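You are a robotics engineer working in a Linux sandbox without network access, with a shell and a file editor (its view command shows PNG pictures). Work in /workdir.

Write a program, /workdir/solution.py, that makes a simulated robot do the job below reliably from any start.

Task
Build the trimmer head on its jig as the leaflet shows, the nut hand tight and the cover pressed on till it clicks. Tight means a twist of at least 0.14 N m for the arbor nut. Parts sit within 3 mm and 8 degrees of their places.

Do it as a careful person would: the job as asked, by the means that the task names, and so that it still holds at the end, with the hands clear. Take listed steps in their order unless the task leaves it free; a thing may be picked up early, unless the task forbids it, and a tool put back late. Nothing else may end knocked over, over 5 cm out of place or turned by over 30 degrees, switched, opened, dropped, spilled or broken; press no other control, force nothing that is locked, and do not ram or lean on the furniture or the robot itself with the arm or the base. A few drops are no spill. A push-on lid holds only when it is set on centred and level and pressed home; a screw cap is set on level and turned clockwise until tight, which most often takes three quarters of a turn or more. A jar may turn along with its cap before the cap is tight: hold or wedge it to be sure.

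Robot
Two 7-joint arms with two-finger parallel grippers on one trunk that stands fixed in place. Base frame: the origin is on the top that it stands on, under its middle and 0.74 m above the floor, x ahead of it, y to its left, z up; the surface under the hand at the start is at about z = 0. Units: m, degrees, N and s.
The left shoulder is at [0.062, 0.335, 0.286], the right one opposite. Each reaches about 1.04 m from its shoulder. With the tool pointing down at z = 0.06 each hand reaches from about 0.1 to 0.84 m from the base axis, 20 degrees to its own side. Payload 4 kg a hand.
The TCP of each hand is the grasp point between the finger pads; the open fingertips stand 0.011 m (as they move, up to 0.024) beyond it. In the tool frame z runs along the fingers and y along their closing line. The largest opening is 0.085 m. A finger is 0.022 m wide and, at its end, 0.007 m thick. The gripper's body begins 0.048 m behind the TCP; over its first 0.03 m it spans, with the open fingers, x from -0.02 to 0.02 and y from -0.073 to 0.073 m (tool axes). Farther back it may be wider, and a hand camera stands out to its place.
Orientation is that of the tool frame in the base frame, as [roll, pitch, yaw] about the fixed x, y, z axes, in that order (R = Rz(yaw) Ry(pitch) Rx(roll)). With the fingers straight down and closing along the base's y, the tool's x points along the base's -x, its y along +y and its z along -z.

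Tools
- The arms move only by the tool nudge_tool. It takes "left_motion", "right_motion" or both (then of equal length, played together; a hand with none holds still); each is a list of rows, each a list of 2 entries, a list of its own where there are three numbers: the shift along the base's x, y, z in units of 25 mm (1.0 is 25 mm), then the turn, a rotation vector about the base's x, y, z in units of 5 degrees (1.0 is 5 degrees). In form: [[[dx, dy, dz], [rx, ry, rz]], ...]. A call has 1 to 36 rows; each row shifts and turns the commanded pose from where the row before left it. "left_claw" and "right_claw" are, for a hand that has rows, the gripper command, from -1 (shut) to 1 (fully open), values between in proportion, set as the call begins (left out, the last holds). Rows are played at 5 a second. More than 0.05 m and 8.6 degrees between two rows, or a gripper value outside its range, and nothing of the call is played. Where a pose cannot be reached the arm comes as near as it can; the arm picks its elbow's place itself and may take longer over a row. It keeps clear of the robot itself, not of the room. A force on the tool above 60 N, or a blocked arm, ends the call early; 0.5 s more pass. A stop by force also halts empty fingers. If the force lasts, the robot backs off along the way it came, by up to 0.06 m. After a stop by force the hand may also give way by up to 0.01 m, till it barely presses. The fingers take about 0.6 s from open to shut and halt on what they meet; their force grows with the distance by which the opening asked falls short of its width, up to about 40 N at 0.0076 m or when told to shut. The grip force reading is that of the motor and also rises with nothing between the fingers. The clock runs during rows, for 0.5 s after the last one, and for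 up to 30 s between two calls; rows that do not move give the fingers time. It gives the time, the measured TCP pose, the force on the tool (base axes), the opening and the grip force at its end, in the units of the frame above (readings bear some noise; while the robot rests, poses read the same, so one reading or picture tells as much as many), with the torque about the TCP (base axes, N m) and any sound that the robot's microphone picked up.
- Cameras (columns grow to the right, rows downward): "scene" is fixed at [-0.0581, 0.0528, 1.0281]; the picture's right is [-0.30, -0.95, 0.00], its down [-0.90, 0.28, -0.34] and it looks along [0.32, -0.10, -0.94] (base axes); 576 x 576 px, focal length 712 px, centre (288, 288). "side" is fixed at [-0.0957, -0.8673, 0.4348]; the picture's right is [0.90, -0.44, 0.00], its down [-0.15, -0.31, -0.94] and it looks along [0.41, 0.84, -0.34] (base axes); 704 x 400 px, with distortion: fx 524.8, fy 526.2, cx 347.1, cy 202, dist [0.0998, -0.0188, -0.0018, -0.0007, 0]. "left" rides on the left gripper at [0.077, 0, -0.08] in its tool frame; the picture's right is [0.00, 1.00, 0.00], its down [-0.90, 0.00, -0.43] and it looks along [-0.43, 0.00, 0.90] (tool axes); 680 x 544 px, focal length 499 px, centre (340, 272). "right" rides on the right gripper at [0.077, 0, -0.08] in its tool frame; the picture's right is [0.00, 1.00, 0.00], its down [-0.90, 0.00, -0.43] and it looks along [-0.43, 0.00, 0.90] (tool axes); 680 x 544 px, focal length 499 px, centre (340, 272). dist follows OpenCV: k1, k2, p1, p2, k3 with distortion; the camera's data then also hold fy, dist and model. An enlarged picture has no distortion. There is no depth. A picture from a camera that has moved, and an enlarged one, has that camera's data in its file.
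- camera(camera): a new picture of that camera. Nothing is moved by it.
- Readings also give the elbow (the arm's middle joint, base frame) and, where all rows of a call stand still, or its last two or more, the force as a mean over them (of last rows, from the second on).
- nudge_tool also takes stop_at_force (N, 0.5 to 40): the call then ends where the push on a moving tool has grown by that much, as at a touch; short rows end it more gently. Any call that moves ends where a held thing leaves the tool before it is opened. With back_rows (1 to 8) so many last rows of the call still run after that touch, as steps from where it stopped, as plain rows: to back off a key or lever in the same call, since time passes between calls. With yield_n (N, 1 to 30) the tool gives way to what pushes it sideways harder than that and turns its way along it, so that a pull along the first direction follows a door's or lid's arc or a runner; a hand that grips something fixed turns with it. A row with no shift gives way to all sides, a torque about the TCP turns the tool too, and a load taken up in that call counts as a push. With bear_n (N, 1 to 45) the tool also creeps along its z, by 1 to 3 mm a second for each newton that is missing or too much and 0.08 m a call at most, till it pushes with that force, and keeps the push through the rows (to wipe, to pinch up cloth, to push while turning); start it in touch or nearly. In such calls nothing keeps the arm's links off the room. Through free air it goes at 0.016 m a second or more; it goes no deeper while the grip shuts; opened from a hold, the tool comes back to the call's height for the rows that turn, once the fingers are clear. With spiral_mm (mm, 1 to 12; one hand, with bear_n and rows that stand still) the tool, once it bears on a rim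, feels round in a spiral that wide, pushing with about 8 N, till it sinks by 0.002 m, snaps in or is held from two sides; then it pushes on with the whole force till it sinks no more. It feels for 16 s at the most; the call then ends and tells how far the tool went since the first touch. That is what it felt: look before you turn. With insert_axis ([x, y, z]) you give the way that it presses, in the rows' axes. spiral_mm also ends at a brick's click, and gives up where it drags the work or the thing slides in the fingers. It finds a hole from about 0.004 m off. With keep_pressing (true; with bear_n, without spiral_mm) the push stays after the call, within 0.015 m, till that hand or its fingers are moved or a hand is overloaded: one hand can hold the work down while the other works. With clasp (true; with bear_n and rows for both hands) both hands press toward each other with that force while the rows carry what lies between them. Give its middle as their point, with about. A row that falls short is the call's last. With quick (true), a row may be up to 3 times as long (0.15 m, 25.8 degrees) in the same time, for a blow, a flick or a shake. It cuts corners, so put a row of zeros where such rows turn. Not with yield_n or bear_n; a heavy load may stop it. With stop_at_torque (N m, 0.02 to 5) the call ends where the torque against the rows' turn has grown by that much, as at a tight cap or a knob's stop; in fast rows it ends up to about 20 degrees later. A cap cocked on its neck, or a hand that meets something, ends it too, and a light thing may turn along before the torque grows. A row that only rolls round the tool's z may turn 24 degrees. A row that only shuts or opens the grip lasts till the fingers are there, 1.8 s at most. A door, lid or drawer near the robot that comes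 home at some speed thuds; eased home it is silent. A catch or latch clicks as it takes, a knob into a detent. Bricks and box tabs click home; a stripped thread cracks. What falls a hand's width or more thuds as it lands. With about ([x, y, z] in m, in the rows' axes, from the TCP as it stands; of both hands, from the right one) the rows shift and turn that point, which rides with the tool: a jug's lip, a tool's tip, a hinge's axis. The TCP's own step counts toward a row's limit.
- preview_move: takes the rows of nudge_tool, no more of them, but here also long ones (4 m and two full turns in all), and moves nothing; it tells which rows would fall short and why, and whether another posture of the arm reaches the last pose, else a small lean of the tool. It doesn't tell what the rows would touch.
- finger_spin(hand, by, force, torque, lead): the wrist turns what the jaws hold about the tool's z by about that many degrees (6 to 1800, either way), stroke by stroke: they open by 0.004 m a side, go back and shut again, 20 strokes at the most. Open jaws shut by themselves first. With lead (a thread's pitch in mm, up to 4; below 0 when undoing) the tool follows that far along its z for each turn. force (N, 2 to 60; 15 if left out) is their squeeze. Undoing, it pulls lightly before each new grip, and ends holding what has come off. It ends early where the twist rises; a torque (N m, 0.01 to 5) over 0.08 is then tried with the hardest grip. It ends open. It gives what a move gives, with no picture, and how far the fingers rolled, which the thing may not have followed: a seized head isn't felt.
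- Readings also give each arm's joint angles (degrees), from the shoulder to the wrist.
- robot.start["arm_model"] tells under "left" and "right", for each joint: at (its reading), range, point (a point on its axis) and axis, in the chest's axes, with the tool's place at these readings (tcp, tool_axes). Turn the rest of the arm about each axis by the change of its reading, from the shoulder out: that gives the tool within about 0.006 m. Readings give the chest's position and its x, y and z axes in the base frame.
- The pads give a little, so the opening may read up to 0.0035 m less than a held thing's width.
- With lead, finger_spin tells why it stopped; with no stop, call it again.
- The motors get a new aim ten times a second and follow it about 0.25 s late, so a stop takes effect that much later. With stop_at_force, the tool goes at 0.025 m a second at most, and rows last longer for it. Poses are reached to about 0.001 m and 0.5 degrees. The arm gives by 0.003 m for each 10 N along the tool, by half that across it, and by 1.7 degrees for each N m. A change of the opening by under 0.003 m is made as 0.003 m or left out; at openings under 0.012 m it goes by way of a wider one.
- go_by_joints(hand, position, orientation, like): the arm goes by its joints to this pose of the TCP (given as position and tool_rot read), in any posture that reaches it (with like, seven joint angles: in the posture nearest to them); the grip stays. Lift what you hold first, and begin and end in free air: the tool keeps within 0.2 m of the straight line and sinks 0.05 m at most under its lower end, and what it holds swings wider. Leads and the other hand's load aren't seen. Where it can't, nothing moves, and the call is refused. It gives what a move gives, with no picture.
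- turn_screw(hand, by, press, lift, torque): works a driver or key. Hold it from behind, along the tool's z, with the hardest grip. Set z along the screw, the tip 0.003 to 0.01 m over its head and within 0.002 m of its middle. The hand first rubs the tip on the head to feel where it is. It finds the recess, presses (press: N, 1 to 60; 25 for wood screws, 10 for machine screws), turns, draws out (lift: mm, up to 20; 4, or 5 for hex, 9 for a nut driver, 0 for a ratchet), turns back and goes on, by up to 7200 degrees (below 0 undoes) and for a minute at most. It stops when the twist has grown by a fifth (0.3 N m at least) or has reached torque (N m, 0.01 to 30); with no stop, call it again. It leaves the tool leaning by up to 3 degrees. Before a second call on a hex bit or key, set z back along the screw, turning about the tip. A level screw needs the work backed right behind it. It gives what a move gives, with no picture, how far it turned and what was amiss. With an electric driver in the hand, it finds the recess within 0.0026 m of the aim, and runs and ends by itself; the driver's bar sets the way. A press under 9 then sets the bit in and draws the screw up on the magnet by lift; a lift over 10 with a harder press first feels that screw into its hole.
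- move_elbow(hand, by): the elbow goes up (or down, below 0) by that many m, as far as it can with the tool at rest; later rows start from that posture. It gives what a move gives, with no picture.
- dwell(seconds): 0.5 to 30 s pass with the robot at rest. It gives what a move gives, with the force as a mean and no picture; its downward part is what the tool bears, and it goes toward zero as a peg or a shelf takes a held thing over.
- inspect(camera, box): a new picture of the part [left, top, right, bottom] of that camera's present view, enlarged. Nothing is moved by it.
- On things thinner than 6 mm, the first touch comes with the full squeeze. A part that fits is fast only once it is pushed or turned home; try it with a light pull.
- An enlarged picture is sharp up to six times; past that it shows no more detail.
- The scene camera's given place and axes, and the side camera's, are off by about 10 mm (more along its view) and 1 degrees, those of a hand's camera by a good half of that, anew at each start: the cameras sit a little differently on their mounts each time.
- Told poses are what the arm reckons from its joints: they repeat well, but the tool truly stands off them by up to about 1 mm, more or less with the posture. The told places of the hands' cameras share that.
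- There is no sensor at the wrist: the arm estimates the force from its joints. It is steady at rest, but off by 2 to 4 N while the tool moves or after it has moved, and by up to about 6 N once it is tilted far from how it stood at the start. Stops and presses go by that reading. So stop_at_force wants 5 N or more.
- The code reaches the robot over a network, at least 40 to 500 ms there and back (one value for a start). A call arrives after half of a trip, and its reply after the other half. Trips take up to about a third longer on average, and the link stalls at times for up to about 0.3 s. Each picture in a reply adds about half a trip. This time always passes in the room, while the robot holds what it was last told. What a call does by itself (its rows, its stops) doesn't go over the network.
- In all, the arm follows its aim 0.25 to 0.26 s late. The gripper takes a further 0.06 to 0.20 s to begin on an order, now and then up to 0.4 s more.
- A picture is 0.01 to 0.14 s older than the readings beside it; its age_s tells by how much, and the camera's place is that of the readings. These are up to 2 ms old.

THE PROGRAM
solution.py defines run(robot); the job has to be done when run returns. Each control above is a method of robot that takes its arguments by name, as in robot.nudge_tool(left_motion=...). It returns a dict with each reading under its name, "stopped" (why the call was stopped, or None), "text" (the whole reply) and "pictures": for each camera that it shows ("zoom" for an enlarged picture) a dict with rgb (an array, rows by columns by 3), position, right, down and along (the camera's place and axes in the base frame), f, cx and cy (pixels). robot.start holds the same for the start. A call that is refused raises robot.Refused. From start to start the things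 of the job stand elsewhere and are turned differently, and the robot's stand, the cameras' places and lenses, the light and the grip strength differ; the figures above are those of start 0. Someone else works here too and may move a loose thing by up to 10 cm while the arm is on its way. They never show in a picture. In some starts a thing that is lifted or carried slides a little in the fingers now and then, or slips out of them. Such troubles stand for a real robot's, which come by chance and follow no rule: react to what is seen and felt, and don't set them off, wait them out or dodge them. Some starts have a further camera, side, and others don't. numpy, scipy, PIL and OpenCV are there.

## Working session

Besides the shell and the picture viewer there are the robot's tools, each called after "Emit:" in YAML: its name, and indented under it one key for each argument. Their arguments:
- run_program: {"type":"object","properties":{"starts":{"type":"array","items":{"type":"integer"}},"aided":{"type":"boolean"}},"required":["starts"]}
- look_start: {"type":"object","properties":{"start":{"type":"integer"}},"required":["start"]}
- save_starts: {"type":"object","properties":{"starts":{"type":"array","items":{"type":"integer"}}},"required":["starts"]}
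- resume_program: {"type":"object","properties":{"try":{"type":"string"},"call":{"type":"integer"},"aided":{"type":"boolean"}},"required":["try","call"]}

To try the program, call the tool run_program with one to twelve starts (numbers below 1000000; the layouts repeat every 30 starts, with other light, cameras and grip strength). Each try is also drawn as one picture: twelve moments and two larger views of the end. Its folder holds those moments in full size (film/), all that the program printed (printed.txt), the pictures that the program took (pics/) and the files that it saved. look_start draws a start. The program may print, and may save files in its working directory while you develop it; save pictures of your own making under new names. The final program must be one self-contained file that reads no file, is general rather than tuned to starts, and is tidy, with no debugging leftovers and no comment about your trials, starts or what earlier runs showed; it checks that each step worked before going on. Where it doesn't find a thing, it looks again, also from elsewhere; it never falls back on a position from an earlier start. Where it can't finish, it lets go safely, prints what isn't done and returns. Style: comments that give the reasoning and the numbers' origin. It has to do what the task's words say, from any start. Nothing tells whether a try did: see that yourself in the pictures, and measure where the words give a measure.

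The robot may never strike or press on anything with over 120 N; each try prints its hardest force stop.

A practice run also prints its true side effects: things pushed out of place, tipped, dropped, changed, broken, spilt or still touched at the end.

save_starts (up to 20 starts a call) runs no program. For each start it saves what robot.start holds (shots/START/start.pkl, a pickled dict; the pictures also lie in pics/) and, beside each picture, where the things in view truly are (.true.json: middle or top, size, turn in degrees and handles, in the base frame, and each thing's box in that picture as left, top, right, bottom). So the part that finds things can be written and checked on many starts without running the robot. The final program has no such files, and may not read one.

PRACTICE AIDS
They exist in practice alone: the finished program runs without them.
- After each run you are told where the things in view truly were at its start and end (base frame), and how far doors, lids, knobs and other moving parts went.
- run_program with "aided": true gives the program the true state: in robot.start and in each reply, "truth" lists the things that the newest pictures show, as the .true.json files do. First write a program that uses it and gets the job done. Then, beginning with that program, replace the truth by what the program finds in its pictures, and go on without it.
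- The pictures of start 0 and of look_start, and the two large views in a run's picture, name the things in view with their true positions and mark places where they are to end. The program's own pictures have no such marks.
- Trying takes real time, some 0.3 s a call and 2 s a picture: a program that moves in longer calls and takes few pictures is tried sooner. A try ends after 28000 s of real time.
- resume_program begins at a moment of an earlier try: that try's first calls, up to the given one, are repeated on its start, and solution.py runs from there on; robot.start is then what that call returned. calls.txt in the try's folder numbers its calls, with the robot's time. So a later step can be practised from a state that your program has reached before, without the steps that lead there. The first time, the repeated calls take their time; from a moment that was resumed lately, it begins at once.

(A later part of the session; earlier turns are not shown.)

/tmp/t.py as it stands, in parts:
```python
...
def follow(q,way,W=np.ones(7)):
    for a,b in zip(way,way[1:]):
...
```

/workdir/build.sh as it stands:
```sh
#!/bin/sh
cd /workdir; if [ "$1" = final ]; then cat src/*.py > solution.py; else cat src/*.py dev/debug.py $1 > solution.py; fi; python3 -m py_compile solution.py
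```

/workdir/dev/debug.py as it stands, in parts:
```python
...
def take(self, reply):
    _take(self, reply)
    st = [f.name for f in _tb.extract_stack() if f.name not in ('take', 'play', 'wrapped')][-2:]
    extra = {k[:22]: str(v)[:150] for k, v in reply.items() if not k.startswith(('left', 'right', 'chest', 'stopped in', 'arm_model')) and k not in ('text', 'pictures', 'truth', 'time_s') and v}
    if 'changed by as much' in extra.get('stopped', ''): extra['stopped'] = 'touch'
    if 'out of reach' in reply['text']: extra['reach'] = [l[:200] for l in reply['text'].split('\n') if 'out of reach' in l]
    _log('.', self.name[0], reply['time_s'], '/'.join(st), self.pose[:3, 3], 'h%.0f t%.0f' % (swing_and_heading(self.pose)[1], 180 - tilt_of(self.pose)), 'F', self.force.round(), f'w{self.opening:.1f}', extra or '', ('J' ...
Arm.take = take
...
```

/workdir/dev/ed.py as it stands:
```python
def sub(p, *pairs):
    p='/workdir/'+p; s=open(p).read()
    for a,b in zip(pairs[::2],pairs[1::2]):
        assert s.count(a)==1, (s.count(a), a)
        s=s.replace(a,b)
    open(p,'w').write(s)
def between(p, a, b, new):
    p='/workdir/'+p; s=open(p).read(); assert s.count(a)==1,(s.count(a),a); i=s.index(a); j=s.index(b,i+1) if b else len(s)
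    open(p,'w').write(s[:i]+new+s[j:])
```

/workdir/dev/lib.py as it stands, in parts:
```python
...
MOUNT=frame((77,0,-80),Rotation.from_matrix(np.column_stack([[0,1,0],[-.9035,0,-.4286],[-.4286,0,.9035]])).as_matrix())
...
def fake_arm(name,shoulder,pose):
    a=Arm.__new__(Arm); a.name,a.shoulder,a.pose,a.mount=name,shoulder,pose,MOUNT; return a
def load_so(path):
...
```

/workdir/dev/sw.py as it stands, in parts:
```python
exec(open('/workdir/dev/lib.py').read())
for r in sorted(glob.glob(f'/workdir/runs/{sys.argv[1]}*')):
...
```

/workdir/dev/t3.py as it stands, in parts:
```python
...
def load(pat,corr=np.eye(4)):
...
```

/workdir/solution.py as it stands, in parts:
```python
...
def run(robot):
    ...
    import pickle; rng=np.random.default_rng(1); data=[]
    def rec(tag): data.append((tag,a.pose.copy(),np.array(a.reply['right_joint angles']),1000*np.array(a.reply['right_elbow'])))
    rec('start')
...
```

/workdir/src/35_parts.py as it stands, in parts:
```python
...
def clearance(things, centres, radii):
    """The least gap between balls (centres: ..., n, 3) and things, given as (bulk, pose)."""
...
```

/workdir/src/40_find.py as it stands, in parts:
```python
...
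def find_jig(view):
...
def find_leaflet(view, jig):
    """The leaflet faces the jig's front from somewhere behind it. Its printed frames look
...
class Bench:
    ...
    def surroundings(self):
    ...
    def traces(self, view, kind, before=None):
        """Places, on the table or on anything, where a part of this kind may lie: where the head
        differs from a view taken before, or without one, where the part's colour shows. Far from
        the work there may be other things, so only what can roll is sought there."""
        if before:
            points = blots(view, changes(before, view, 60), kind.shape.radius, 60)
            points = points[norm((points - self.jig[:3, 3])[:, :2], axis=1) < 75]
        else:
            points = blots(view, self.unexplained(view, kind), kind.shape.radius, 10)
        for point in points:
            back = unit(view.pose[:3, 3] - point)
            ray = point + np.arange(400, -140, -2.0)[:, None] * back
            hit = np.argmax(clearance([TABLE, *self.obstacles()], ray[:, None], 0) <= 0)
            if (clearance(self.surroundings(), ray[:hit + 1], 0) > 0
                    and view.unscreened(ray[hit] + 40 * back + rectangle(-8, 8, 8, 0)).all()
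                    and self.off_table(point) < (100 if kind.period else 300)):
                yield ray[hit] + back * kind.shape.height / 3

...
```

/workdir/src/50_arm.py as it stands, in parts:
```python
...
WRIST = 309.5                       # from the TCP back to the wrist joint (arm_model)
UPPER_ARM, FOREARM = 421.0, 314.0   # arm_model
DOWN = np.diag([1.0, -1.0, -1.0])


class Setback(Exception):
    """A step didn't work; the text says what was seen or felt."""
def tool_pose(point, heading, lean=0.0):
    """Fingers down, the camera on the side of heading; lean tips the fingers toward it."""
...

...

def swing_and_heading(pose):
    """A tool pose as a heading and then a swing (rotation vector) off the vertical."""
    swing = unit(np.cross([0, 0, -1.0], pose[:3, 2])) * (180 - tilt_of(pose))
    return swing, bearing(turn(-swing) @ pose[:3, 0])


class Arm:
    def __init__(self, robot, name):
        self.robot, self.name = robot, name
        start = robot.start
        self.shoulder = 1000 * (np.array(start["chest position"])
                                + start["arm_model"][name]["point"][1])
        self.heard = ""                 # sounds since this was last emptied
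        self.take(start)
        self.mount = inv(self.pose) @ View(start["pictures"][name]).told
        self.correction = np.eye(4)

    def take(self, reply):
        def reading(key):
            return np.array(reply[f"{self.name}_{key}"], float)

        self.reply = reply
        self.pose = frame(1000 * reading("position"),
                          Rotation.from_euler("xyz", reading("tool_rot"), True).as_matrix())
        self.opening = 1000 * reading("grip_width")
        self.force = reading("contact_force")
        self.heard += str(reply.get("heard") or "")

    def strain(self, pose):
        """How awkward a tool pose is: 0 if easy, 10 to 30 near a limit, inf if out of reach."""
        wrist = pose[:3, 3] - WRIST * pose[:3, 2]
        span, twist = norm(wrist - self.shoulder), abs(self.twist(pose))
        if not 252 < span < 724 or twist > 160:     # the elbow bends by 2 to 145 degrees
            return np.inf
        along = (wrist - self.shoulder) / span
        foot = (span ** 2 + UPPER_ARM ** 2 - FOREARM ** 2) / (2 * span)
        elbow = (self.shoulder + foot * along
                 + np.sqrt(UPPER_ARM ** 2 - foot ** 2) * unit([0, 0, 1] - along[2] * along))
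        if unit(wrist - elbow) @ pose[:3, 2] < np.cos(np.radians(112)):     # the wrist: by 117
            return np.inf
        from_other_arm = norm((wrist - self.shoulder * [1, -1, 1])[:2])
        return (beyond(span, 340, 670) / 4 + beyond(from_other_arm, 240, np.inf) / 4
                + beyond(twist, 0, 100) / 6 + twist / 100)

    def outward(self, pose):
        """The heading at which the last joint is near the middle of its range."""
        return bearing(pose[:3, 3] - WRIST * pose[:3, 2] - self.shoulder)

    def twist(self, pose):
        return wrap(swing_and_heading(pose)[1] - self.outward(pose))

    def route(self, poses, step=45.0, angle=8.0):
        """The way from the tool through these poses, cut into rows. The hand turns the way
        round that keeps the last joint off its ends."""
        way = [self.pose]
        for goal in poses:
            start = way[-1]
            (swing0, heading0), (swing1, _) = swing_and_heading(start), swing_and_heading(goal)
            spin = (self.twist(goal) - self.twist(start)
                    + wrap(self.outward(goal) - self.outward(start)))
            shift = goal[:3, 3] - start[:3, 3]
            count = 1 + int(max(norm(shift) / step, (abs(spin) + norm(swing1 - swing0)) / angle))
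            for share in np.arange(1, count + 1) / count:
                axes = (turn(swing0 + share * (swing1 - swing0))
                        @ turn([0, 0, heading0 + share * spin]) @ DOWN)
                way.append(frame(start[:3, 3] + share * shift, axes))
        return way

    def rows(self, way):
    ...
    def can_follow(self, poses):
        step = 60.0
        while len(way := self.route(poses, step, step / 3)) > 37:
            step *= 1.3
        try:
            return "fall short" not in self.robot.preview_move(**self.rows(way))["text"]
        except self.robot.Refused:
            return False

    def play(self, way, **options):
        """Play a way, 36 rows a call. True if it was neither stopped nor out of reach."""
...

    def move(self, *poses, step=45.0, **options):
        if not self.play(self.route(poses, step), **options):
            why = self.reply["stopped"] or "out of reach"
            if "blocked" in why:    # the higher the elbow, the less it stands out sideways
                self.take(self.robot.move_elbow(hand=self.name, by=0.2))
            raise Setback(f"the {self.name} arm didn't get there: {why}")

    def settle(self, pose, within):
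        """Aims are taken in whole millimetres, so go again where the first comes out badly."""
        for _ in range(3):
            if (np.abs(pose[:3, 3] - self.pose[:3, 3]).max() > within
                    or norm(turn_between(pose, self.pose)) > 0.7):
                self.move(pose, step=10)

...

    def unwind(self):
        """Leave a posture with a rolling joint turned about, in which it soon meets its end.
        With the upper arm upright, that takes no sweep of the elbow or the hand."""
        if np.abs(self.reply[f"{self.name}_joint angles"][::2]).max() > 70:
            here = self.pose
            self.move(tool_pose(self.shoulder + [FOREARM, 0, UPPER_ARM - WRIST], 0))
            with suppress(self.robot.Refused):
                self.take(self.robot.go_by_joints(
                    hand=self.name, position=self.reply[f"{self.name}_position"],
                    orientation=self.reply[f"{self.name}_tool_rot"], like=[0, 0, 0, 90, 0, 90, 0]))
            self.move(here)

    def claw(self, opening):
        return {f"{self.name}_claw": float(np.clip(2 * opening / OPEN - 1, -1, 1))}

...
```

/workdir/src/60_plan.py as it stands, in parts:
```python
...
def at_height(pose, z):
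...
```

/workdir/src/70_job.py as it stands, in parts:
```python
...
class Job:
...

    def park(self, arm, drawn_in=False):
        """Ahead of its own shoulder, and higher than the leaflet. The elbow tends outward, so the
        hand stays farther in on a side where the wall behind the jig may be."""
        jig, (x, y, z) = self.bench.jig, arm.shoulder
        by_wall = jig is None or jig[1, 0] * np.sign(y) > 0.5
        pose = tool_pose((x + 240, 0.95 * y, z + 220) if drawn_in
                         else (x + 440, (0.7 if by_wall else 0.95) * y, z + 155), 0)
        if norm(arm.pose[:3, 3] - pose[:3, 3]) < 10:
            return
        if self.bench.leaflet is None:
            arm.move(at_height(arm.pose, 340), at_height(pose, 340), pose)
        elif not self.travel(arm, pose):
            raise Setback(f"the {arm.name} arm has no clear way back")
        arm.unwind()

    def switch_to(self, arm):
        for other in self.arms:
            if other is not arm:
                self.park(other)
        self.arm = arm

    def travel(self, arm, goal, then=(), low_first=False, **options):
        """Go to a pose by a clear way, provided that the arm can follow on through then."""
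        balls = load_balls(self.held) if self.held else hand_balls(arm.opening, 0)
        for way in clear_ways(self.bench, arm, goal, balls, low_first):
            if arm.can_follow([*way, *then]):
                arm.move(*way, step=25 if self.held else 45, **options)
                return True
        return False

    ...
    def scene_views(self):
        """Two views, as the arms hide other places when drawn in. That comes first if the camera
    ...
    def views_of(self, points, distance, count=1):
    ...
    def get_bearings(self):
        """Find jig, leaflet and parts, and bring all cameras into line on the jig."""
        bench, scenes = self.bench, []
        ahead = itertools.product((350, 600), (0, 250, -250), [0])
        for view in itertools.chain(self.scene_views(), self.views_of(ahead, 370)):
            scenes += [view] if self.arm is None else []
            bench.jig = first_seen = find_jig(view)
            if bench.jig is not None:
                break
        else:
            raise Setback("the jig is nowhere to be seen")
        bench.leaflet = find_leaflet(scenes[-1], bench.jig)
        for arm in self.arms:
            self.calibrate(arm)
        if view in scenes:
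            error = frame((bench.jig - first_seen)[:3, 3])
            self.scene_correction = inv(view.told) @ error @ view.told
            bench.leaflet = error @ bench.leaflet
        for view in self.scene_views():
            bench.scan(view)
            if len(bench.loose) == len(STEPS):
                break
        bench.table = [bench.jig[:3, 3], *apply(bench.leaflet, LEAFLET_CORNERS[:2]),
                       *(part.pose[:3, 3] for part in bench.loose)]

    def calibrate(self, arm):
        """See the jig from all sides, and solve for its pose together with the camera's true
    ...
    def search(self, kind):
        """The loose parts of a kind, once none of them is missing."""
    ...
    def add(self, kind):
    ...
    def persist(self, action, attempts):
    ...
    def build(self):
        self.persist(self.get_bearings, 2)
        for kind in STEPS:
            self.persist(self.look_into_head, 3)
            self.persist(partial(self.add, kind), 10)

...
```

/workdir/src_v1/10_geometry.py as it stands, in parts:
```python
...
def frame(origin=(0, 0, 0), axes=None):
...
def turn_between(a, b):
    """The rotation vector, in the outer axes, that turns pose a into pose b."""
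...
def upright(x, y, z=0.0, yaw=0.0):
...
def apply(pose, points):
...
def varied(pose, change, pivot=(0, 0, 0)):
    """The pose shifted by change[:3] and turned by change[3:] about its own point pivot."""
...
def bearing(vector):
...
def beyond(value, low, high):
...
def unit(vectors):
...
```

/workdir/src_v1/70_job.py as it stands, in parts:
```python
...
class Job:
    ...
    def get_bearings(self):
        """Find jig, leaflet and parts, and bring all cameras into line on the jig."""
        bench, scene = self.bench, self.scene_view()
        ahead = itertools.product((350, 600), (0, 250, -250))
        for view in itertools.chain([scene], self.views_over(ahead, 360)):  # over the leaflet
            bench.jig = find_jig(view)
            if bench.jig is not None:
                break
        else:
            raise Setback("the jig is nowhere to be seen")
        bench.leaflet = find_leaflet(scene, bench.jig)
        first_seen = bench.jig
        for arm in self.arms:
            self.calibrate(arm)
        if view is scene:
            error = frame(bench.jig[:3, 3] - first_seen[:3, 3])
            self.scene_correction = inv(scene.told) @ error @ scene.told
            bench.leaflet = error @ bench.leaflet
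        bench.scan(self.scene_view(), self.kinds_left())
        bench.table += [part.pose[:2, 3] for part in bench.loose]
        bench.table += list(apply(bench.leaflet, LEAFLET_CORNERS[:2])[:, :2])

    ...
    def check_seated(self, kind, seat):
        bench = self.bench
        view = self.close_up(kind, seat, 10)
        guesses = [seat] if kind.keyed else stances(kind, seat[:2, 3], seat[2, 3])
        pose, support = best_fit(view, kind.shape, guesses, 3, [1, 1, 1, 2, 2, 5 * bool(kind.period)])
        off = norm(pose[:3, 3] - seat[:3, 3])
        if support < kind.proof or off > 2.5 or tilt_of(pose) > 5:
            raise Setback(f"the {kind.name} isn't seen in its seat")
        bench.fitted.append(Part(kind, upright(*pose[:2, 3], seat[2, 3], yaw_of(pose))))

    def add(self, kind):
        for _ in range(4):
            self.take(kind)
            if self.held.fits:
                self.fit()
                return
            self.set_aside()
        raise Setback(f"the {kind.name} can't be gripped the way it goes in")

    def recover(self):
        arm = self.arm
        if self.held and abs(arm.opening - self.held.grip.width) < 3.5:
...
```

```bash
cd /workdir && cp -r src src_v2 && cat > /tmp/e.py <<'E'
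exec(open('/workdir/dev/ed.py').read())
sub('src/50_arm.py',
'''DOWN = np.diag([1.0, -1.0, -1.0])
''','''ELBOW_OUT = 15.0                    # the elbow stands out so far without passing the arm's base
DOWN = np.diag([1.0, -1.0, -1.0])
''',
'''        self.shoulder = 1000 * (np.array(start["chest position"])
                                + start["arm_model"][name]["point"][1])
        self.heard = ""                 # sounds since this was last emptied
''','''        self.model = start["arm_model"][name]
        self.pivots = 1000 * np.add(self.model["point"], start["chest position"])
        self.shoulder = self.pivots[1]
        self.side = np.sign(self.shoulder[1])
        self.by_wall = True             # a wall may stand right beside it, for all that is known
        self.trail = []                 # poses that it has travelled through
        self.heard = ""                 # sounds since this was last emptied
''',
'''        self.force = reading("contact_force")
''','''        self.force, self.joints = reading("contact_force"), reading("joint angles")
''')
between('src/50_arm.py','    def strain(self','    def outward(self','''    def strain(self, pose):
        """How awkward a tool pose is: 0 if easy, 10 to 30 near a limit, inf if out of reach."""
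        wrist, elbow = wrist_of(pose), self.highest_elbow(pose)
        span, twist = norm(wrist - self.shoulder), abs(self.twist(pose))
        # The elbow bends by 2 to 145 degrees, the wrist by 117.
        if (not 252 < span < 724 or twist > 160 or self.toward_wall(elbow) > ELBOW_OUT
                or unit(wrist - elbow) @ pose[:3, 2] < np.cos(np.radians(112))):
            return np.inf
        from_other_arm = norm((wrist - self.shoulder * [1, -1, 1])[:2])
        return (beyond(span, 340, 670) / 4 + beyond(from_other_arm, 240, np.inf) / 4
                + beyond(twist, 0, 100) / 6 + twist / 100)

    def highest_elbow(self, pose):
        reach = wrist_of(pose) - self.shoulder
        span, along = norm(reach), unit(reach)
        foot = min((span ** 2 + UPPER_ARM ** 2 - FOREARM ** 2) / (2 * span), UPPER_ARM)
        return (self.shoulder + foot * along
                + np.sqrt(UPPER_ARM ** 2 - foot ** 2) * unit([0, 0, 1] - along[2] * along))

    def toward_wall(self, elbow):
        return self.by_wall * self.side * (elbow - self.shoulder)[1]

    def joint_axes(self, joints):
        """A point and the direction of each joint's axis at these angles; the elbow's are [3]."""
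        link, points, axes = frame(), [], []
        for pivot, axis, angle in zip(self.pivots, self.model["axis"], joints - self.model["at"]):
            points.append(apply(link, pivot))
            axes.append(link[:3, :3] @ axis)
            link = varied(link, np.append([0, 0, 0], angle * axes[-1]), pivot)
        return np.array(points), np.array(axes)

    def rows_off_wall(self, way):
        """For how many rows of a way the elbow keeps off the wall. The arm follows with the least
        change of its joints, and so the elbow swings sideways as the hand turns."""
        joints = self.joints
        points, axes = self.joint_axes(joints)
        limit = max(ELBOW_OUT, self.toward_wall(points[3])) + 5     # the reckoning is good to 5
        for count, (a, b) in enumerate(zip(way, way[1:])):
            step = np.append((b - a)[:3, 3], turn_between(a, b)) / 4
            for done in range(4):
                speeds = np.radians(np.cross(axes, a[:3, 3] + done * step[:3] - points))
                joints = joints + np.linalg.pinv(np.hstack([speeds, axes]).T) @ step
                points, axes = self.joint_axes(joints)
            if self.toward_wall(points[3]) > limit:
                return count
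        return len(way) - 1

    def raise_elbow(self):
        self.take(self.robot.move_elbow(hand=self.name, by=0.2))

''')
sub('src/50_arm.py',
'''def swing_and_heading(pose):''','''def wrist_of(pose):
    return pose[:3, 3] - WRIST * pose[:3, 2]


def swing_and_heading(pose):''',
'bearing(pose[:3, 3] - WRIST * pose[:3, 2] - self.shoulder)','bearing(wrist_of(pose) - self.shoulder)',
'''            step *= 1.3
''','''            step *= 1.3
        out = [self.toward_wall(self.highest_elbow(pose)) for pose in way]
        if max(out) > max(out[0], ELBOW_OUT):
            return False
''',
'''        if np.abs(self.reply[f"{self.name}_joint angles"][::2]).max() > 70:''','''        if np.abs(self.joints[::2]).max() > 70:''',
'''            with suppress(self.robot.Refused):
                self.take(self.robot.go_by_joints(''','''            with suppress(self.robot.Refused):
                self.raise_elbow()
                self.take(self.robot.go_by_joints(''')
between('src/50_arm.py','    def move(self','    def settle(self','''    def move(self, *poses, step=45.0, **options):
        """Go through poses. Beside a wall, pause to raise the elbow before it swings out."""
        way = self.route(poses, step)
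        while count := len(way) - 1:
            if self.by_wall and self.rows_off_wall(way) < count:
                self.raise_elbow()
                count = max(self.rows_off_wall(way), 1)
            if not self.play(way[:count + 1], **options):
                why = self.reply["stopped"] or "out of reach"
                raise Setback(f"the {self.name} arm didn't get there: {why}")
            way = way[count:]

''')
between('src/70_job.py','    def park(self','    def switch_to(self','''    def park(self, arm, drawn_in=False):
        """Ahead of its own shoulder and higher than the leaflet, or farther in if a wall is near.
        Where no way leads there, the arm first goes back along the way that it came."""
        x, y, z = arm.shoulder
        pose = tool_pose((x + 240, 0.95 * y, z + 220) if drawn_in
                         else (x + 440, (0.7 if arm.by_wall else 0.95) * y, z + 155), 0)
        if norm(arm.pose[:3, 3] - pose[:3, 3]) < 10:
            return
        if self.bench.leaflet is None:
            arm.move(at_height(arm.pose, 340), at_height(pose, 340), pose)
        elif not self.travel(arm, pose) and not any(
                self.travel(arm, stage) and self.travel(arm, pose) for stage in arm.trail[:-9:-1]):
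            raise Setback(f"the {arm.name} arm has no clear way back")
        arm.unwind()

''')
sub('src/70_job.py','''                arm.move(*way, step=25 if''','''                arm.trail += [arm.pose, *way[:-1]]
                arm.move(*way, step=25 if''')
between('src/70_job.py','''        bench, scenes = self.bench, []''','''        for view in self.scene_views():
            bench.scan''','''        bench = self.bench
        for scene in self.scene_views():
            if (in_scene := find_jig(scene)) is not None:
                break
        ahead = self.views_of(itertools.product((350, 600), (0, 250, -250), [0]), 370)
        for bench.jig in itertools.chain([in_scene], map(find_jig, ahead)):
            if bench.jig is not None:
                break
        else:
            raise Setback("the jig is nowhere to be seen")
        bench.leaflet = find_leaflet(scene, bench.jig)
        for arm in self.arms:
            arm.by_wall = arm.side * bench.jig[1, 0] > 0.5      # the wall is behind the jig
        for arm in self.arms:
            self.calibrate(arm)
        if in_scene is not None:
            error = frame((bench.jig - in_scene)[:3, 3])
            self.scene_correction = inv(scene.told) @ error @ scene.pose
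            bench.leaflet = error @ bench.leaflet
''')
sub('src/70_job.py','''        for bench.jig in itertools.chain([in_scene], map(find_jig, ahead)):
            if bench.jig is not None:
                break
''','''        for jig in itertools.chain([in_scene], map(find_jig, ahead)):
            if jig is not None:
                break
''','''        bench.leaflet = find_leaflet(scene, bench.jig)
        for arm in self.arms:
            arm.by_wall = arm.side * bench.jig[1, 0] > 0.5      #''','''        bench.jig, bench.leaflet = jig, find_leaflet(scene, jig)
        for arm in self.arms:
            arm.by_wall = arm.side * jig[1, 0] > 0.5    #''','self.persist(self.get_bearings, 2)','self.persist(self.get_bearings, 3)')
sub('src/40_find.py','''            if (clearance(self.surroundings(), ray[:hit + 1], 0) > 0
''','''            if (point[0] > 0 and clearance(self.surroundings(), ray[:hit + 1], 0) > 0
''')
sub('dev/lib.py',"a.name,a.shoulder,a.pose,a.mount=name,shoulder,pose,MOUNT; return a","a.name,a.shoulder,a.pose,a.mount=name,shoulder,pose,MOUNT; a.side=np.sign(shoulder[1]); a.by_wall=False; return a")
sub('dev/debug.py',"('J' + str(np.round(reply[self.name + '_joint angles']).astype(int)))","('J' + str(np.round(reply[self.name + '_joint angles']).astype(int)) + ' E%.0f' % (self.side * (1000 * reply[self.name + '_elbow'][1] - self.shoulder[1])))","('travel' in st or 'unwind' in st)","('travel' in st or 'unwind' in st or 'raise_elbow' in st or 'park' in st)")
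E
python3 /tmp/e.py && cat > /tmp/a.py <<'E'
exec(open('dev/lib.py').read())
data,m,sh=pickle.load(open('runs/034_start2/ik.pkl','rb'))
arm=fake_arm('right',sh,None); arm.model=m; arm.pivots=1000*np.array(m['point'])+[0,0,sh[2]]; arm.by_wall=True
last=[None]; ja=arm.joint_axes
def j2(j): r=ja(j); last[0]=r[0][3]; return r
arm.joint_axes=j2; arm.toward_wall=lambda e:0
errs=[]
t=time.process_time(); n=0
for (t0,p0,j0,e0),(t1,p1,j1,e1) in list(zip(data,data[1:])):
    if t1=='elbow': print('elbow',j0.round(),j1.round(), (arm.highest_elbow(p1)-e1).round()); continue
    arm.pose=p0; arm.joints=j0; w=arm.route([p1]); n+=len(w); arm.rows_off_wall(w); errs.append((last[0]-e1)[1])
print(np.round(errs),(time.process_time()-t)/n)
E
python3 /tmp/a.py
```

```text
elbow [ 28.  25.  -6.  63.   2.  92. 117.] [ 28.  26.  -6.  63.   2.  92. 117.] [-6. 12. -1.]
elbow [ 25.  27.   7.  62. -16.  75.  40.] [ 25.  27.   7.  62. -16.  75.  40.] [ 4. -9. -1.]
elbow [ 45.  33.  40.  60. -20.  94. -56.] [ 42.  32.  34.  60. -17.  93. -58.] [ 22. -58.   7.]
elbow [  89.   25.   43.   74.    1.   98. -121.] [  83.   24.   33.   74.    4.   98. -125.] [ 47. -29.   4.]
elbow [ 23.  25.  10.  68.  -4.  88. 132.] [ 24.  24.  10.  68.  -4.  88. 132.] [  5. -15.  -0.]
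elbow [ 53.   0.  19.  97.   0.  83. 130.] [ 53.   0.  19.  97.   0.  83. 130.] [-0.  1. -0.]
elbow [  68.   10.   16.   84.   -3.   87. -110.] [  68.   10.   16.   84.   -3.   87. -110.] [11. -8. -1.]
elbow [ 62.  24.  55.  78. -19.  89. -45.] [ 41.  19.  22.  77.  -7.  86. -57.] [ 14. -29.   1.]
elbow [ -5.  27. -12.  60.   6.  93. 107.] [ -5.  27. -12.  60.   6.  93. 107.] [-2. 24.  2.]
elbow [ 34.  -4.  12. 100.   1.  83. -58.] [ 34.  -3.  12. 100.   1.  84. -58.] [-1.  5.  0.]
[ -5.   0.   1.  -0.  -1.  -0.   5.  -0.  -0.   0.   0.   1.   0.  -4.   0.   0.   1.   1.   0.  -4.   0.   0.   1.   0.   1.   0.  -0.  -3.   0.   1.   1.   0.  -0.   0.  -4.   1.   0.  -4.  -2.
   0.   0.   0.   0.  -2.   1.   1.  -1.   1.  -0.  -0.   1.  -0.  -3.   1.   0.   0.   1.   1.  -4.   0.   3.  -3.   1.   1.   1.   1.   0.  -3.   0.   1.   1.   1.   1.  -3.   0.   1.   1.   0.
  -2.   1.   0.   0.   1.   1.   1.  -1. -13.   0.  -0.  -0.  -1.   1.   0.  -4.   0.  -0.   1.   1.   1.  -2.   1.   1.  -2.   1.  -0.   1.  -0.   1.  -3.   1.   0.   0.   3.   1.   0.   1.   0.
   1.  -3.   1.   1.   1.   1.   1.  -3.   1.   1.   1.   1.  -1.  -1.   0.   0.  -0.  -1.  -3.   1.   1.  -3.   1.   1.   1.   0.  -3.   2.   2.   1.  -3.  -0.   2.   1.  -2.   2.  -2.   1.   2.
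  -1.   0.  -0.  -6.   2.  -2.   1. -32.  11.   0.  -0.  -0.  -0.   3.  -1.   1.   0.   1.   0.   0.   1.  -0.  -1.  -0.   0.   0.   0.  -1.   2.   1.  -0.  -0.  -0.  -1.  -0.   1.  -0.  -0.   0.
   0.   8.   1.  -3.   1.   1.   2.  -0.   0.   0.  -4.  -3.  -1.  -1.   0.  -2.  -1.  -0.  -0.  -0.   0.   1.  -5.   2.  -1.   0.   1.   0.  -0.   1.  -0.   0.   1.   1.   0.   1.  -2.  -0.   0.
   1.   0.   1.   1.   1.  -0.  -0.   0.   1.  -0.  -2.  -1.   0.   1.  -0.] 0.0006972631009305655
```

```bash
cd /workdir && cat > /tmp/x.py <<'E'

def run(robot):
    job=Job(robot); l,r=job.arms; l.by_wall=r.by_wall=False
    job.park(l)
    def show(t): print(t, r.reply['time_s'], r.joints.round().astype(int), 'out %.0f'%(r.side*(1000*r.reply['right_elbow'][1]-r.shoulder[1])), 'top out %.0f'%(r.side*(r.highest_elbow(r.pose)-r.shoulder)[1]), r.pose[:3,3])
    for p,tw in (((450,0,240),100),((450,-200,240),-100),((450,-250,300),110),((600,-250,300),-110),((350,-100,200),110)):
        r.move(tool_pose(p, r.outward(upright(*p[:2]))+tw)); show('moved')
        for i in range(3):
            r.raise_elbow(); show(' up')
        print(r.reply['text'][:200].replace('\n',' '))
        if tw>0:
            j=r.joints.copy()
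            for i in range(20):
                pts,ax=r.joint_axes(j); J=np.hstack([np.radians(np.cross(ax,r.pose[:3,3]-pts)),ax]).T
                n=np.linalg.svd(J)[2][-1]
                d=(r.joint_axes(j+n)[0][3]-pts[3])[1]
                j=j+n*np.sign(d)
            print('  like',j.round())
            r.take(robot.go_by_joints(hand='right',position=r.reply['right_position'],orientation=r.reply['right_tool_rot'],like=j.tolist())); show(' joints')
            print(r.reply['text'][:200].replace('\n',' '))
E
./build.sh /tmp/x.py
```

```text
(no output)
```

Emit:
run_program:
  starts: [2]

```text
start 2: the program ran to its end; ended at 53 s after 24 calls; force stops 0; side effects: none; picture: runs/035_start2/film.png
truly, at the start (base frame, m): head housing middle [0.341, 0.262, 0.018], turned -124.0 degrees; line eyelet middle [0.167, -0.006, 0.008], turned 33.0 degrees; line eyelet middle [0.504, -0.088, 0.008], turned -149.0 degrees; head spring middle [0.236, 0.043, 0.012], turned -61.0 degrees; wound spool middle [0.353, -0.079, 0.018], turned -81.0 degrees; bump knob middle [0.163, -0.139, 0.014], turned -27.0 degrees; arbor nut middle [0.271, 0.131, 0.008], turned -12.0 degrees; head cover middle [0.378, -0.218, 0.01], turned -114.0 degrees; leaflet middle [0.655, 0.049, 0.133], turned -93.0 degrees
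truly, at the end (base frame, m): head housing middle [0.341, 0.262, 0.018], turned -124.0 degrees; line eyelet middle [0.167, -0.006, 0.008], turned 33.0 degrees; line eyelet middle [0.504, -0.088, 0.008], turned -149.0 degrees; head spring middle [0.236, 0.043, 0.012], turned -61.0 degrees; wound spool middle [0.353, -0.079, 0.018], turned -81.0 degrees; bump knob middle [0.163, -0.139, 0.014], turned -27.0 degrees; arbor nut middle [0.271, 0.131, 0.008], turned -12.0 degrees; head cover middle [0.378, -0.218, 0.01], turned -114.0 degrees; leaflet middle [0.655, 0.049, 0.133], turned -93.0 degrees
43 [ 449.7 -199.   239.1]
time_s: 22.2 left_position: [0.4954, 0.3176, 0.4406] left_tool_rot: [179.8, 0.0, 0.1] left_contact_force: [-0.3, -0.6, -1.1] left_wrist_torque: [0.03, -0.11, 0.08] left_grip_width: 0.0851 left_grip_fo
moved 28.1 [  1  14 -13  93   3  74 108] out -2 top out -21 [ 450.2 -250.8  299.1]
 up 28.9 [  1  14 -13  93   3  74 108] out -2 top out -21 [ 450.1 -250.7  299.6]
 up 29.8 [  1  14 -13  93   3  74 108] out -2 top out -21 [ 450.1 -250.7  299.6]
 up 30.7 [  1  14 -13  93   3  74 108] out -2 top out -21 [ 450.1 -250.7  299.5]
time_s: 30.7 left_position: [0.4953, 0.3176, 0.4406] left_tool_rot: [179.8, 0.0, 0.1] left_contact_force: [-0.3, -0.7, -1.4] left_wrist_torque: [0.03, -0.07, 0.06] left_grip_width: 0.0851 left_grip_fo
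  like [ 13.  13.   3.  93.  -1.  74. 112.]
 joints 32.2 [ 12  13   1  93   0  74 111] out -20 top out -21 [ 450.1 -250.5  299.6]
time_s: 32.2 left_position: [0.4954, 0.3176, 0.4406] left_tool_rot: [179.8, 0.0, 0.1] left_contact_force: [-0.3, -0.7, -1.5] left_wrist_torque: [0.03, -0.1, 0.07] left_grip_width: 0.0851 left_grip_for
moved 38.4 [ 30  38  45  62 -26  89 -92] out -130 top out -37 [ 601.4 -250.5  298.8]
 up 40.0 [  20   34   23   62  -13   86 -101] out -81 top out -37 [ 601.2 -250.4  299.3]
 up 40.9 [  20   34   23   62  -13   86 -100] out -80 top out -37 [ 601.3 -250.4  299.2]
 up 41.8 [  20   34   23   62  -13   86 -100] out -80 top out -37 [ 601.3 -250.4  299.3]
time_s: 41.8 left_position: [0.4953, 0.3176, 0.4406] left_tool_rot: [179.8, 0.0, 0.1] left_contact_force: [-0.3, -0.6, -1.2] left_wrist_torque: [0.02, -0.09, 0.05] left_grip_width: 0.0851 left_grip_fo
moved 48.8 [ 10  20 -37 109  15  56  95] out -22 top out -74 [ 348.1 -100.7  199.5]
 up 50.1 [ 20  17 -23 109   9  55 101] out -42 top out -74 [ 348.2 -100.4  200. ]
 up 51.0 [ 20  17 -23 109   9  55 101] out -42 top out -74 [ 348.3 -100.4  199.9]
 up 52.0 [ 20  17 -23 109   9  55 101] out -42 top out -74 [ 348.3 -100.4  199.9]
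time_s: 52.0 left_position: [0.4954, 0.3176, 0.4406] left_tool_rot: [179.8, 0.0, 0.1] left_contact_force: [-0.3, -0.8, -1.3] left_wrist_torque: [0.04, -0.1, 0.06] left_grip_width: 0.0851 left_grip_for
  like [ 31.  16.  -9. 110.   3.  55. 107.]
 joints 53.3 [ 30  16 -11 110   4  55 106] out -59 top out -74 [ 348.3 -100.4  199.8]
time_s: 53.3 left_position: [0.4954, 0.3176, 0.4405] left_tool_rot: [179.8, 0.0, 0.1] left_contact_force: [-0.3, -0.7, -1.3] left_wrist_torque: [0.03, -0.08, 0.06] left_grip_width: 0.0851 left_grip_fo
```

```bash
cd /workdir && cat > /tmp/e.py <<'E'
exec(open('/workdir/dev/ed.py').read())
between('src/50_arm.py','    def strain(self','    def outward(self','''    def strain(self, pose):
        """How awkward a tool pose is: 0 if easy, 10 to 30 near a limit, inf if out of reach."""
        wrist = wrist_of(pose)
        span, twist = norm(wrist - self.shoulder), abs(self.twist(pose))
        if not 252 < span < 724 or twist > 160:     # the elbow bends by 2 to 145 degrees
            return np.inf
        along = (wrist - self.shoulder) / span
        foot = (span ** 2 + UPPER_ARM ** 2 - FOREARM ** 2) / (2 * span)
        elbow = (self.shoulder + foot * along
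                 + np.sqrt(UPPER_ARM ** 2 - foot ** 2) * unit([0, 0, 1] - along[2] * along))
        if unit(wrist - elbow) @ pose[:3, 2] < np.cos(np.radians(112)):     # the wrist: by 117
            return np.inf
        from_other_arm = norm((wrist - self.shoulder * [1, -1, 1])[:2])
        return (beyond(span, 340, 670) / 4 + beyond(from_other_arm, 240, np.inf) / 4
                + beyond(twist, 0, 100) / 6 + twist / 100)

''')
sub('src/50_arm.py','''        out = [self.toward_wall(self.highest_elbow(pose)) for pose in way]
        if max(out) > max(out[0], ELBOW_OUT):
            return False
''','','ELBOW_OUT = 15.0                    # the elbow stands out so far without passing the arm\'s base',
'ELBOW_OUT = 15.0                    # beyond the shoulder; its rim is then flush with the arm\'s foot')
between('src/50_arm.py','    def move(self','    def settle(self','''    def follow(self, way, **options):
        if not self.play(way, **options):
            why = self.reply["stopped"] or "out of reach"
            raise Setback(f"the {self.name} arm didn't get there: {why}")

    def move(self, *poses, step=45.0):
        self.follow(self.route(poses, step))

''')
between('src/50_arm.py','    def unwind(self','    def claw(self','''    def cruise(self, *poses, step=45.0, **options):
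        """A long move through free air. Beside a wall it pauses before the elbow swings out."""
        way = self.route(poses, step)
        while count := len(way) - 1:
            if self.by_wall and self.rows_off_wall(way) < count:
                self.tuck_elbow()
                count = max(self.rows_off_wall(way), 1)
            self.follow(way[:count + 1], **options)
            way = way[count:]

    def linkage(self, joints):
        """At these angles: how far the elbow stands out sideways, and how a degree of each joint
        shifts and turns the tool (6 x 7)."""
        link, points, axes = frame(), [], []
        for pivot, axis, angle in zip(self.pivots, self.model["axis"], joints - self.model["at"]):
            points.append(apply(link, pivot))
            axes.append(link[:3, :3] @ axis)
            link = varied(link, np.append([0, 0, 0], angle * axes[-1]), pivot)
        shifts = np.radians(np.cross(axes, apply(link, self.pivots[-1]) - points))
        return self.side * (points[3] - self.shoulder)[1], np.hstack([shifts, axes]).T

    def rows_off_wall(self, way):
        """For how many rows of a way the elbow keeps in. The arm follows with the least change of
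        its joints, which tells the elbow's place to about 5 mm."""
        joints = self.joints
        for count, (a, b) in enumerate(zip(way, way[1:])):
            quarter = np.append((b - a)[:3, 3], turn_between(a, b)) / 4
            for _ in range(4):
                joints = joints + np.linalg.pinv(self.linkage(joints)[1]) @ quarter
            if self.linkage(joints)[0] > ELBOW_OUT:
                return count
        return len(way) - 1

    def take_posture(self, joints):
        with suppress(self.robot.Refused):
            self.take(self.robot.go_by_joints(
                hand=self.name, position=self.reply[f"{self.name}_position"],
                orientation=self.reply[f"{self.name}_tool_rot"], like=list(map(float, joints))))

    def tuck_elbow(self):
        """Swing the elbow inward by 20 degrees of joint travel, over which the tool barely strays."""
        joints = self.joints
        for _ in range(20):
            idle = np.linalg.svd(self.linkage(joints)[1])[2][-1]    # this leaves the tool at rest
            joints = min(joints + idle, joints - idle, key=lambda angles: self.linkage(angles)[0])
        self.take_posture(joints)

    def unwind(self):
        """Leave a posture with a rolling joint turned about, in which it soon meets its end.
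        With the upper arm upright, that takes no sweep of the elbow or the hand."""
        if np.abs(self.joints[::2]).max() > 70:
            here = self.pose
            self.cruise(tool_pose(self.shoulder + [FOREARM, 0, UPPER_ARM - WRIST], 0))
            self.take_posture([0, 0, 0, 90, 0, 90, 0])
            self.cruise(here)

''')
sub('src/50_arm.py','''np.add(self.model["point"], start["chest position"])''','''np.add([*self.model["point"], self.model["tcp"]],
                                    start["chest position"])''')
sub('src/70_job.py','arm.move(at_height(arm.pose, 340)','arm.cruise(at_height(arm.pose, 340)','arm.move(*way, step=25 if','arm.cruise(*way, step=25 if')
sub('dev/debug.py',"('take', 'play', 'wrapped')","('take', 'play', 'wrapped', 'follow')","('travel' in st or 'unwind' in st or 'raise_elbow' in st or 'park' in st)","('cruise' in st or 'take_posture' in st)")
E
python3 /tmp/e.py && cat > dev/sw.py <<'E'
import glob,sys,re
for r in sorted(glob.glob(f'/workdir/runs/{sys.argv[1]}*')):
    L=open(r+'/log.txt').read().split('\n')
    for side in 'rl':
        E=[(int(m[1]),i+1) for i,l in enumerate(L) if l.startswith('. '+side) and (m:=re.search(r' E(-?\d+)$',l))]
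        print(r[-8:],side,'max out',max(E[1:],default=0),'tucks',sum(l.startswith('. '+side) and 'tuck' in l for l in L),end=' | ' if side=='r' else '\n')
E
./build.sh
```

```text
(no output)
```

Emit:
run_program:
  starts: [10,29,21,35]

```text
start 10: the program ran to its end; ended at 602 s after 318 calls; force stops 0; side effects: none; picture: runs/036_start10/film.png
truly, at the start (base frame, m): head housing middle [0.888, 0.041, 0.018], turned -106.0 degrees; line eyelet middle [0.474, 0.223, 0.008], turned -19.0 degrees; line eyelet middle [0.519, 0.13, 0.008], turned 176.0 degrees; head spring middle [0.775, 0.18, 0.012], turned -76.0 degrees; wound spool middle [0.651, 0.093, 0.018], turned -27.0 degrees; bump knob middle [0.421, 0.003, 0.014], turned -50.0 degrees; arbor nut middle [0.66, -0.124, 0.008], turned 26.0 degrees; head cover middle [0.32, 0.233, 0.01], turned -101.0 degrees; leaflet middle [0.719, -0.287, 0.133], turned 169.0 degrees
truly, at the end (base frame, m): head housing middle [0.55, -0.005, 0.063], turned 0.0 degrees; line eyelet middle [0.598, -0.005, 0.073], turned 0.0 degrees; line eyelet middle [0.502, -0.005, 0.073], turned 180.0 degrees; head spring middle [0.551, -0.004, 0.061], turned -76.0 degrees; wound spool middle [0.55, -0.005, 0.071], turned -27.0 degrees; bump knob middle [0.55, -0.004, 0.091], turned -48.0 degrees; arbor nut middle [0.55, -0.005, 0.061], turned 27.0 degrees; head cover middle [0.55, -0.005, 0.086], turned -99.0 degrees; leaflet middle [0.719, -0.287, 0.133], turned 169.0 degrees
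The trimmer head is built.

start 29: the program ran to its end; ended at 600 s after 309 calls; force stops 0; side effects: none; picture: runs/036_start29/film.png
truly, at the start (base frame, m): head housing middle [0.588, 0.136, 0.018], turned 97.0 degrees; line eyelet middle [0.284, -0.032, 0.008], turned -155.0 degrees; line eyelet middle [0.563, 0.034, 0.008], turned -37.0 degrees; head spring middle [0.646, 0.014, 0.012], turned -114.0 degrees; wound spool middle [0.422, -0.125, 0.018], turned -88.0 degrees; bump knob middle [0.244, 0.202, 0.014], turned -45.0 degrees; arbor nut middle [0.292, 0.119, 0.008], turned -138.0 degrees; head cover middle [0.226, -0.129, 0.01], turned -170.0 degrees; leaflet middle [0.528, -0.299, 0.133], turned -175.0 degrees
truly, at the end (base frame, m): head housing middle [0.45, -0.005, 0.063], turned -179.0 degrees; line eyelet middle [0.403, -0.005, 0.073], turned -179.0 degrees; line eyelet middle [0.498, -0.005, 0.073], turned 0.0 degrees; head spring middle [0.45, -0.004, 0.061], turned -114.0 degrees; wound spool middle [0.45, -0.005, 0.071], turned -89.0 degrees; bump knob middle [0.45, -0.004, 0.091], turned -45.0 degrees; arbor nut middle [0.45, -0.005, 0.061], turned -137.0 degrees; head cover middle [0.45, -0.005, 0.086], turned -170.0 degrees; leaflet middle [0.528, -0.299, 0.133], turned -175.0 degrees
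The trimmer head is built.

start 21: the program ran to its end; ended at 605 s after 295 calls; force stops 0; side effects: none; picture: runs/036_start21/film.png
truly, at the start (base frame, m): head housing middle [0.723, -0.048, 0.018], turned -106.0 degrees; line eyelet middle [0.419, 0.098, 0.008], turned 180.0 degrees; line eyelet middle [0.563, 0.152, 0.008], turned -104.0 degrees; head spring middle [0.794, 0.182, 0.012], turned -38.0 degrees; wound spool middle [0.437, 0.008, 0.018], turned 85.0 degrees; bump knob middle [0.362, 0.167, 0.014], turned 83.0 degrees; arbor nut middle [0.422, -0.126, 0.008], turned 59.0 degrees; head cover middle [0.197, 0.055, 0.01], turned 99.0 degrees; leaflet middle [0.561, -0.295, 0.133], turned -177.0 degrees
truly, at the end (base frame, m): head housing middle [0.55, -0.005, 0.063], turned 0.0 degrees; line eyelet middle [0.502, -0.006, 0.073], turned 180.0 degrees; line eyelet middle [0.598, -0.005, 0.073], turned -180.0 degrees; head spring middle [0.55, -0.005, 0.061], turned -39.0 degrees; wound spool middle [0.55, -0.005, 0.071], turned 84.0 degrees; bump knob middle [0.55, -0.005, 0.091], turned 81.0 degrees; arbor nut middle [0.55, -0.005, 0.061], turned 59.0 degrees; head cover middle [0.55, -0.005, 0.086], turned 99.0 degrees; leaflet middle [0.561, -0.295, 0.133], turned -177.0 degrees
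The trimmer head is built.

start 35: the program ran to its end; ended at 644 s after 299 calls; force stops 0; side effects: none; picture: runs/036_start35/film.png
truly, at the start (base frame, m): head housing middle [0.588, 0.051, 0.018], turned -29.0 degrees; line eyelet middle [0.141, -0.134, 0.008], turned 65.0 degrees; line eyelet middle [0.486, 0.186, 0.008], turned -40.0 degrees; head spring middle [0.667, 0.17, 0.012], turned -48.0 degrees; wound spool middle [0.222, -0.069, 0.018], turned 92.0 degrees; bump knob middle [0.351, 0.084, 0.014], turned 104.0 degrees; arbor nut middle [0.527, -0.173, 0.008], turned -112.0 degrees; head cover middle [0.199, 0.196, 0.01], turned -137.0 degrees; leaflet middle [0.522, -0.331, 0.133], turned -180.0 degrees
truly, at the end (base frame, m): head housing middle [0.45, -0.005, 0.063], turned 0.0 degrees; line eyelet middle [0.403, -0.005, 0.073], turned 0.0 degrees; line eyelet middle [0.498, -0.005, 0.073], turned 180.0 degrees; head spring middle [0.451, -0.005, 0.061], turned -49.0 degrees; wound spool middle [0.45, -0.004, 0.071], turned 92.0 degrees; bump knob middle [0.451, -0.005, 0.091], turned 104.0 degrees; arbor nut middle [0.45, -0.005, 0.061], turned -108.0 degrees; head cover middle [0.45, -0.005, 0.086], turned -138.0 degrees; leaflet middle [0.522, -0.331, 0.133], turned -180.0 degrees
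Trying again, as the spring is no longer under the hand.
The trimmer head is built.
```

```bash
cd /workdir && python3 dev/sm.py 036; python3 dev/sw.py 036; grep -n -B1 tuck runs/036_start10/log.txt | cut -c1-200 | head -30; ls runs/036_start10/*spring*; ls runs/*/*examine_spring* | head -40
```

```text
036_start10  hou:l137 L.50 hou:l5 | nut:r7 | eye:r8 | eye:l8 | spr:l109 spr:l4 | spo:l8 | kno:r4 | cov:r8 *snap* |
036_start21  hou:r10 | nut:r7 SP | eye:l7 | eye:r8 | spr:l109 spr:l4 | spo:l8 | kno:l4 | cov:r8 *snap* |
036_start29  hou:l4 | nut:r7 | eye:l7 | eye:r7 | spr:l7 | spo:r8 | kno:r7 | cov:l8 *snap* |
036_start35  hou:l4 | nut:r7 | eye:l8 | eye:l13 | spr:l4 [138:the spring is no longer under the hand] spr:l4 | spo:l8 | kno:l4 | cov:r19 *snap* |
_start10 r max out (8, 12) tucks 2 | _start10 l max out (232, 40) tucks 3
_start21 r max out (3, 19) tucks 1 | _start21 l max out (9, 20) tucks 0
_start29 r max out (14, 167) tucks 7 | _start29 l max out (16, 12) tucks 0
_start35 r max out (15, 25) tucks 5 | _start35 l max out (18, 20) tucks 0
2-. r 0.0 __init__/__init__ [ 420.1 -186.7 351.3] h180 t0 F [0. 0. 0.] w85.2
3:. l 1.4 tuck_elbow/take_posture [410.8 206.1 334.9] h-180 t0 F [-2. 1. -1.] w85.2 J[-31 21 -70 90 20 83 140] E77
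4-. l 2.1 park/cruise [410.6 206.4 339.6] h180 t0 F [ 0. 1. -0.] w85.2 J[-31 20 -70 90 19 84 140] E77
5:. l 3.5 tuck_elbow/take_posture [410.5 206.7 339.1] h-180 t0 F [ 1. 0. -1.] w85.2 J[-24 15 -56 90 13 82 147] E45
6-. l 4.3 park/cruise [405.6 211.4 347. ] h-172 t0 F [-1. 0. 0.] w85.2 J[-24 13 -54 90 11 83 141] E40
7:. l 5.8 tuck_elbow/take_posture [405.2 211.6 347.1] h-172 t0 F [0. 1. 0.] w85.2 J[-13 10 -39 90 7 82 146] E18
--
9-. l 11.5 park/cruise [295.5 319.5 505.4] h0 t0 F [ 1. 1. -0.] w85.2 J[-28 -8 -22 76 -4 111 4] E-29
10:. r 12.9 tuck_elbow/take_posture [ 420.1 -186.6 351. ] h180 t0 F [ 1. -1. 0.] w85.2 J[ -4 13 -33 86 7 83 151] E8
--
23-cal right [ 1.8 -3.7 1.1 -0.5 -0.7 0.5] [549.2 -4.5 0. 0. 0. -90.3]
24:. r 58.2 tuck_elbow/take_posture [551. -4.9 140.8] h154 t0 F [ 1. -0. 0.] w85.2 J[ 15 52 -41 68 33 71 99] E-83
runs/036_start10/d027_take_spring.jpg
runs/036_start10/d031_take_spring.jpg
runs/036_start10/d034_check_seated_spring.jpg
runs/033_start10/d034_examine_spring.jpg
runs/033_start10/d035_examine_spring.jpg
runs/033_start10/d038_examine_spring.jpg
runs/033_start10/d039_examine_spring.jpg
runs/033_start10/d044_examine_spring.jpg
runs/033_start10/d045_examine_spring.jpg
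runs/033_start10/d048_examine_spring.jpg
runs/033_start10/d049_examine_spring.jpg
runs/033_start10/d053_examine_spring.jpg
runs/033_start10/d054_examine_spring.jpg
runs/033_start10/d055_examine_spring.jpg
runs/033_start10/d056_examine_spring.jpg
runs/033_start10/d060_examine_spring.jpg
runs/033_start10/d061_examine_spring.jpg
runs/033_start10/d065_examine_spring.jpg
runs/033_start10/d066_examine_spring.jpg
runs/033_start10/d075_examine_spring.jpg
runs/033_start10/d076_examine_spring.jpg
runs/033_start10/d081_examine_spring.jpg
runs/033_start10/d082_examine_spring.jpg
runs/033_start10/d085_examine_spring.jpg
runs/033_start10/d086_examine_spring.jpg
runs/033_start10/d090_examine_spring.jpg
runs/033_start10/d091_examine_spring.jpg
runs/033_start10/d094_examine_spring.jpg
runs/033_start10/d095_examine_spring.jpg
runs/033_start10/d098_examine_spring.jpg
runs/033_start10/d099_examine_spring.jpg
runs/033_start10/d103_examine_spring.jpg
runs/033_start10/d104_examine_spring.jpg
runs/033_start10/d105_examine_spring.jpg
runs/033_start10/d106_examine_spring.jpg
runs/033_start10/d113_examine_spring.jpg
runs/033_start10/d114_examine_spring.jpg
runs/033_start10/d118_examine_spring.jpg
runs/033_start10/d119_examine_spring.jpg
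runs/033_start10/d124_examine_spring.jpg
runs/033_start10/d125_examine_spring.jpg
runs/033_start10/d130_examine_spring.jpg
runs/033_start10/d131_examine_spring.jpg
```

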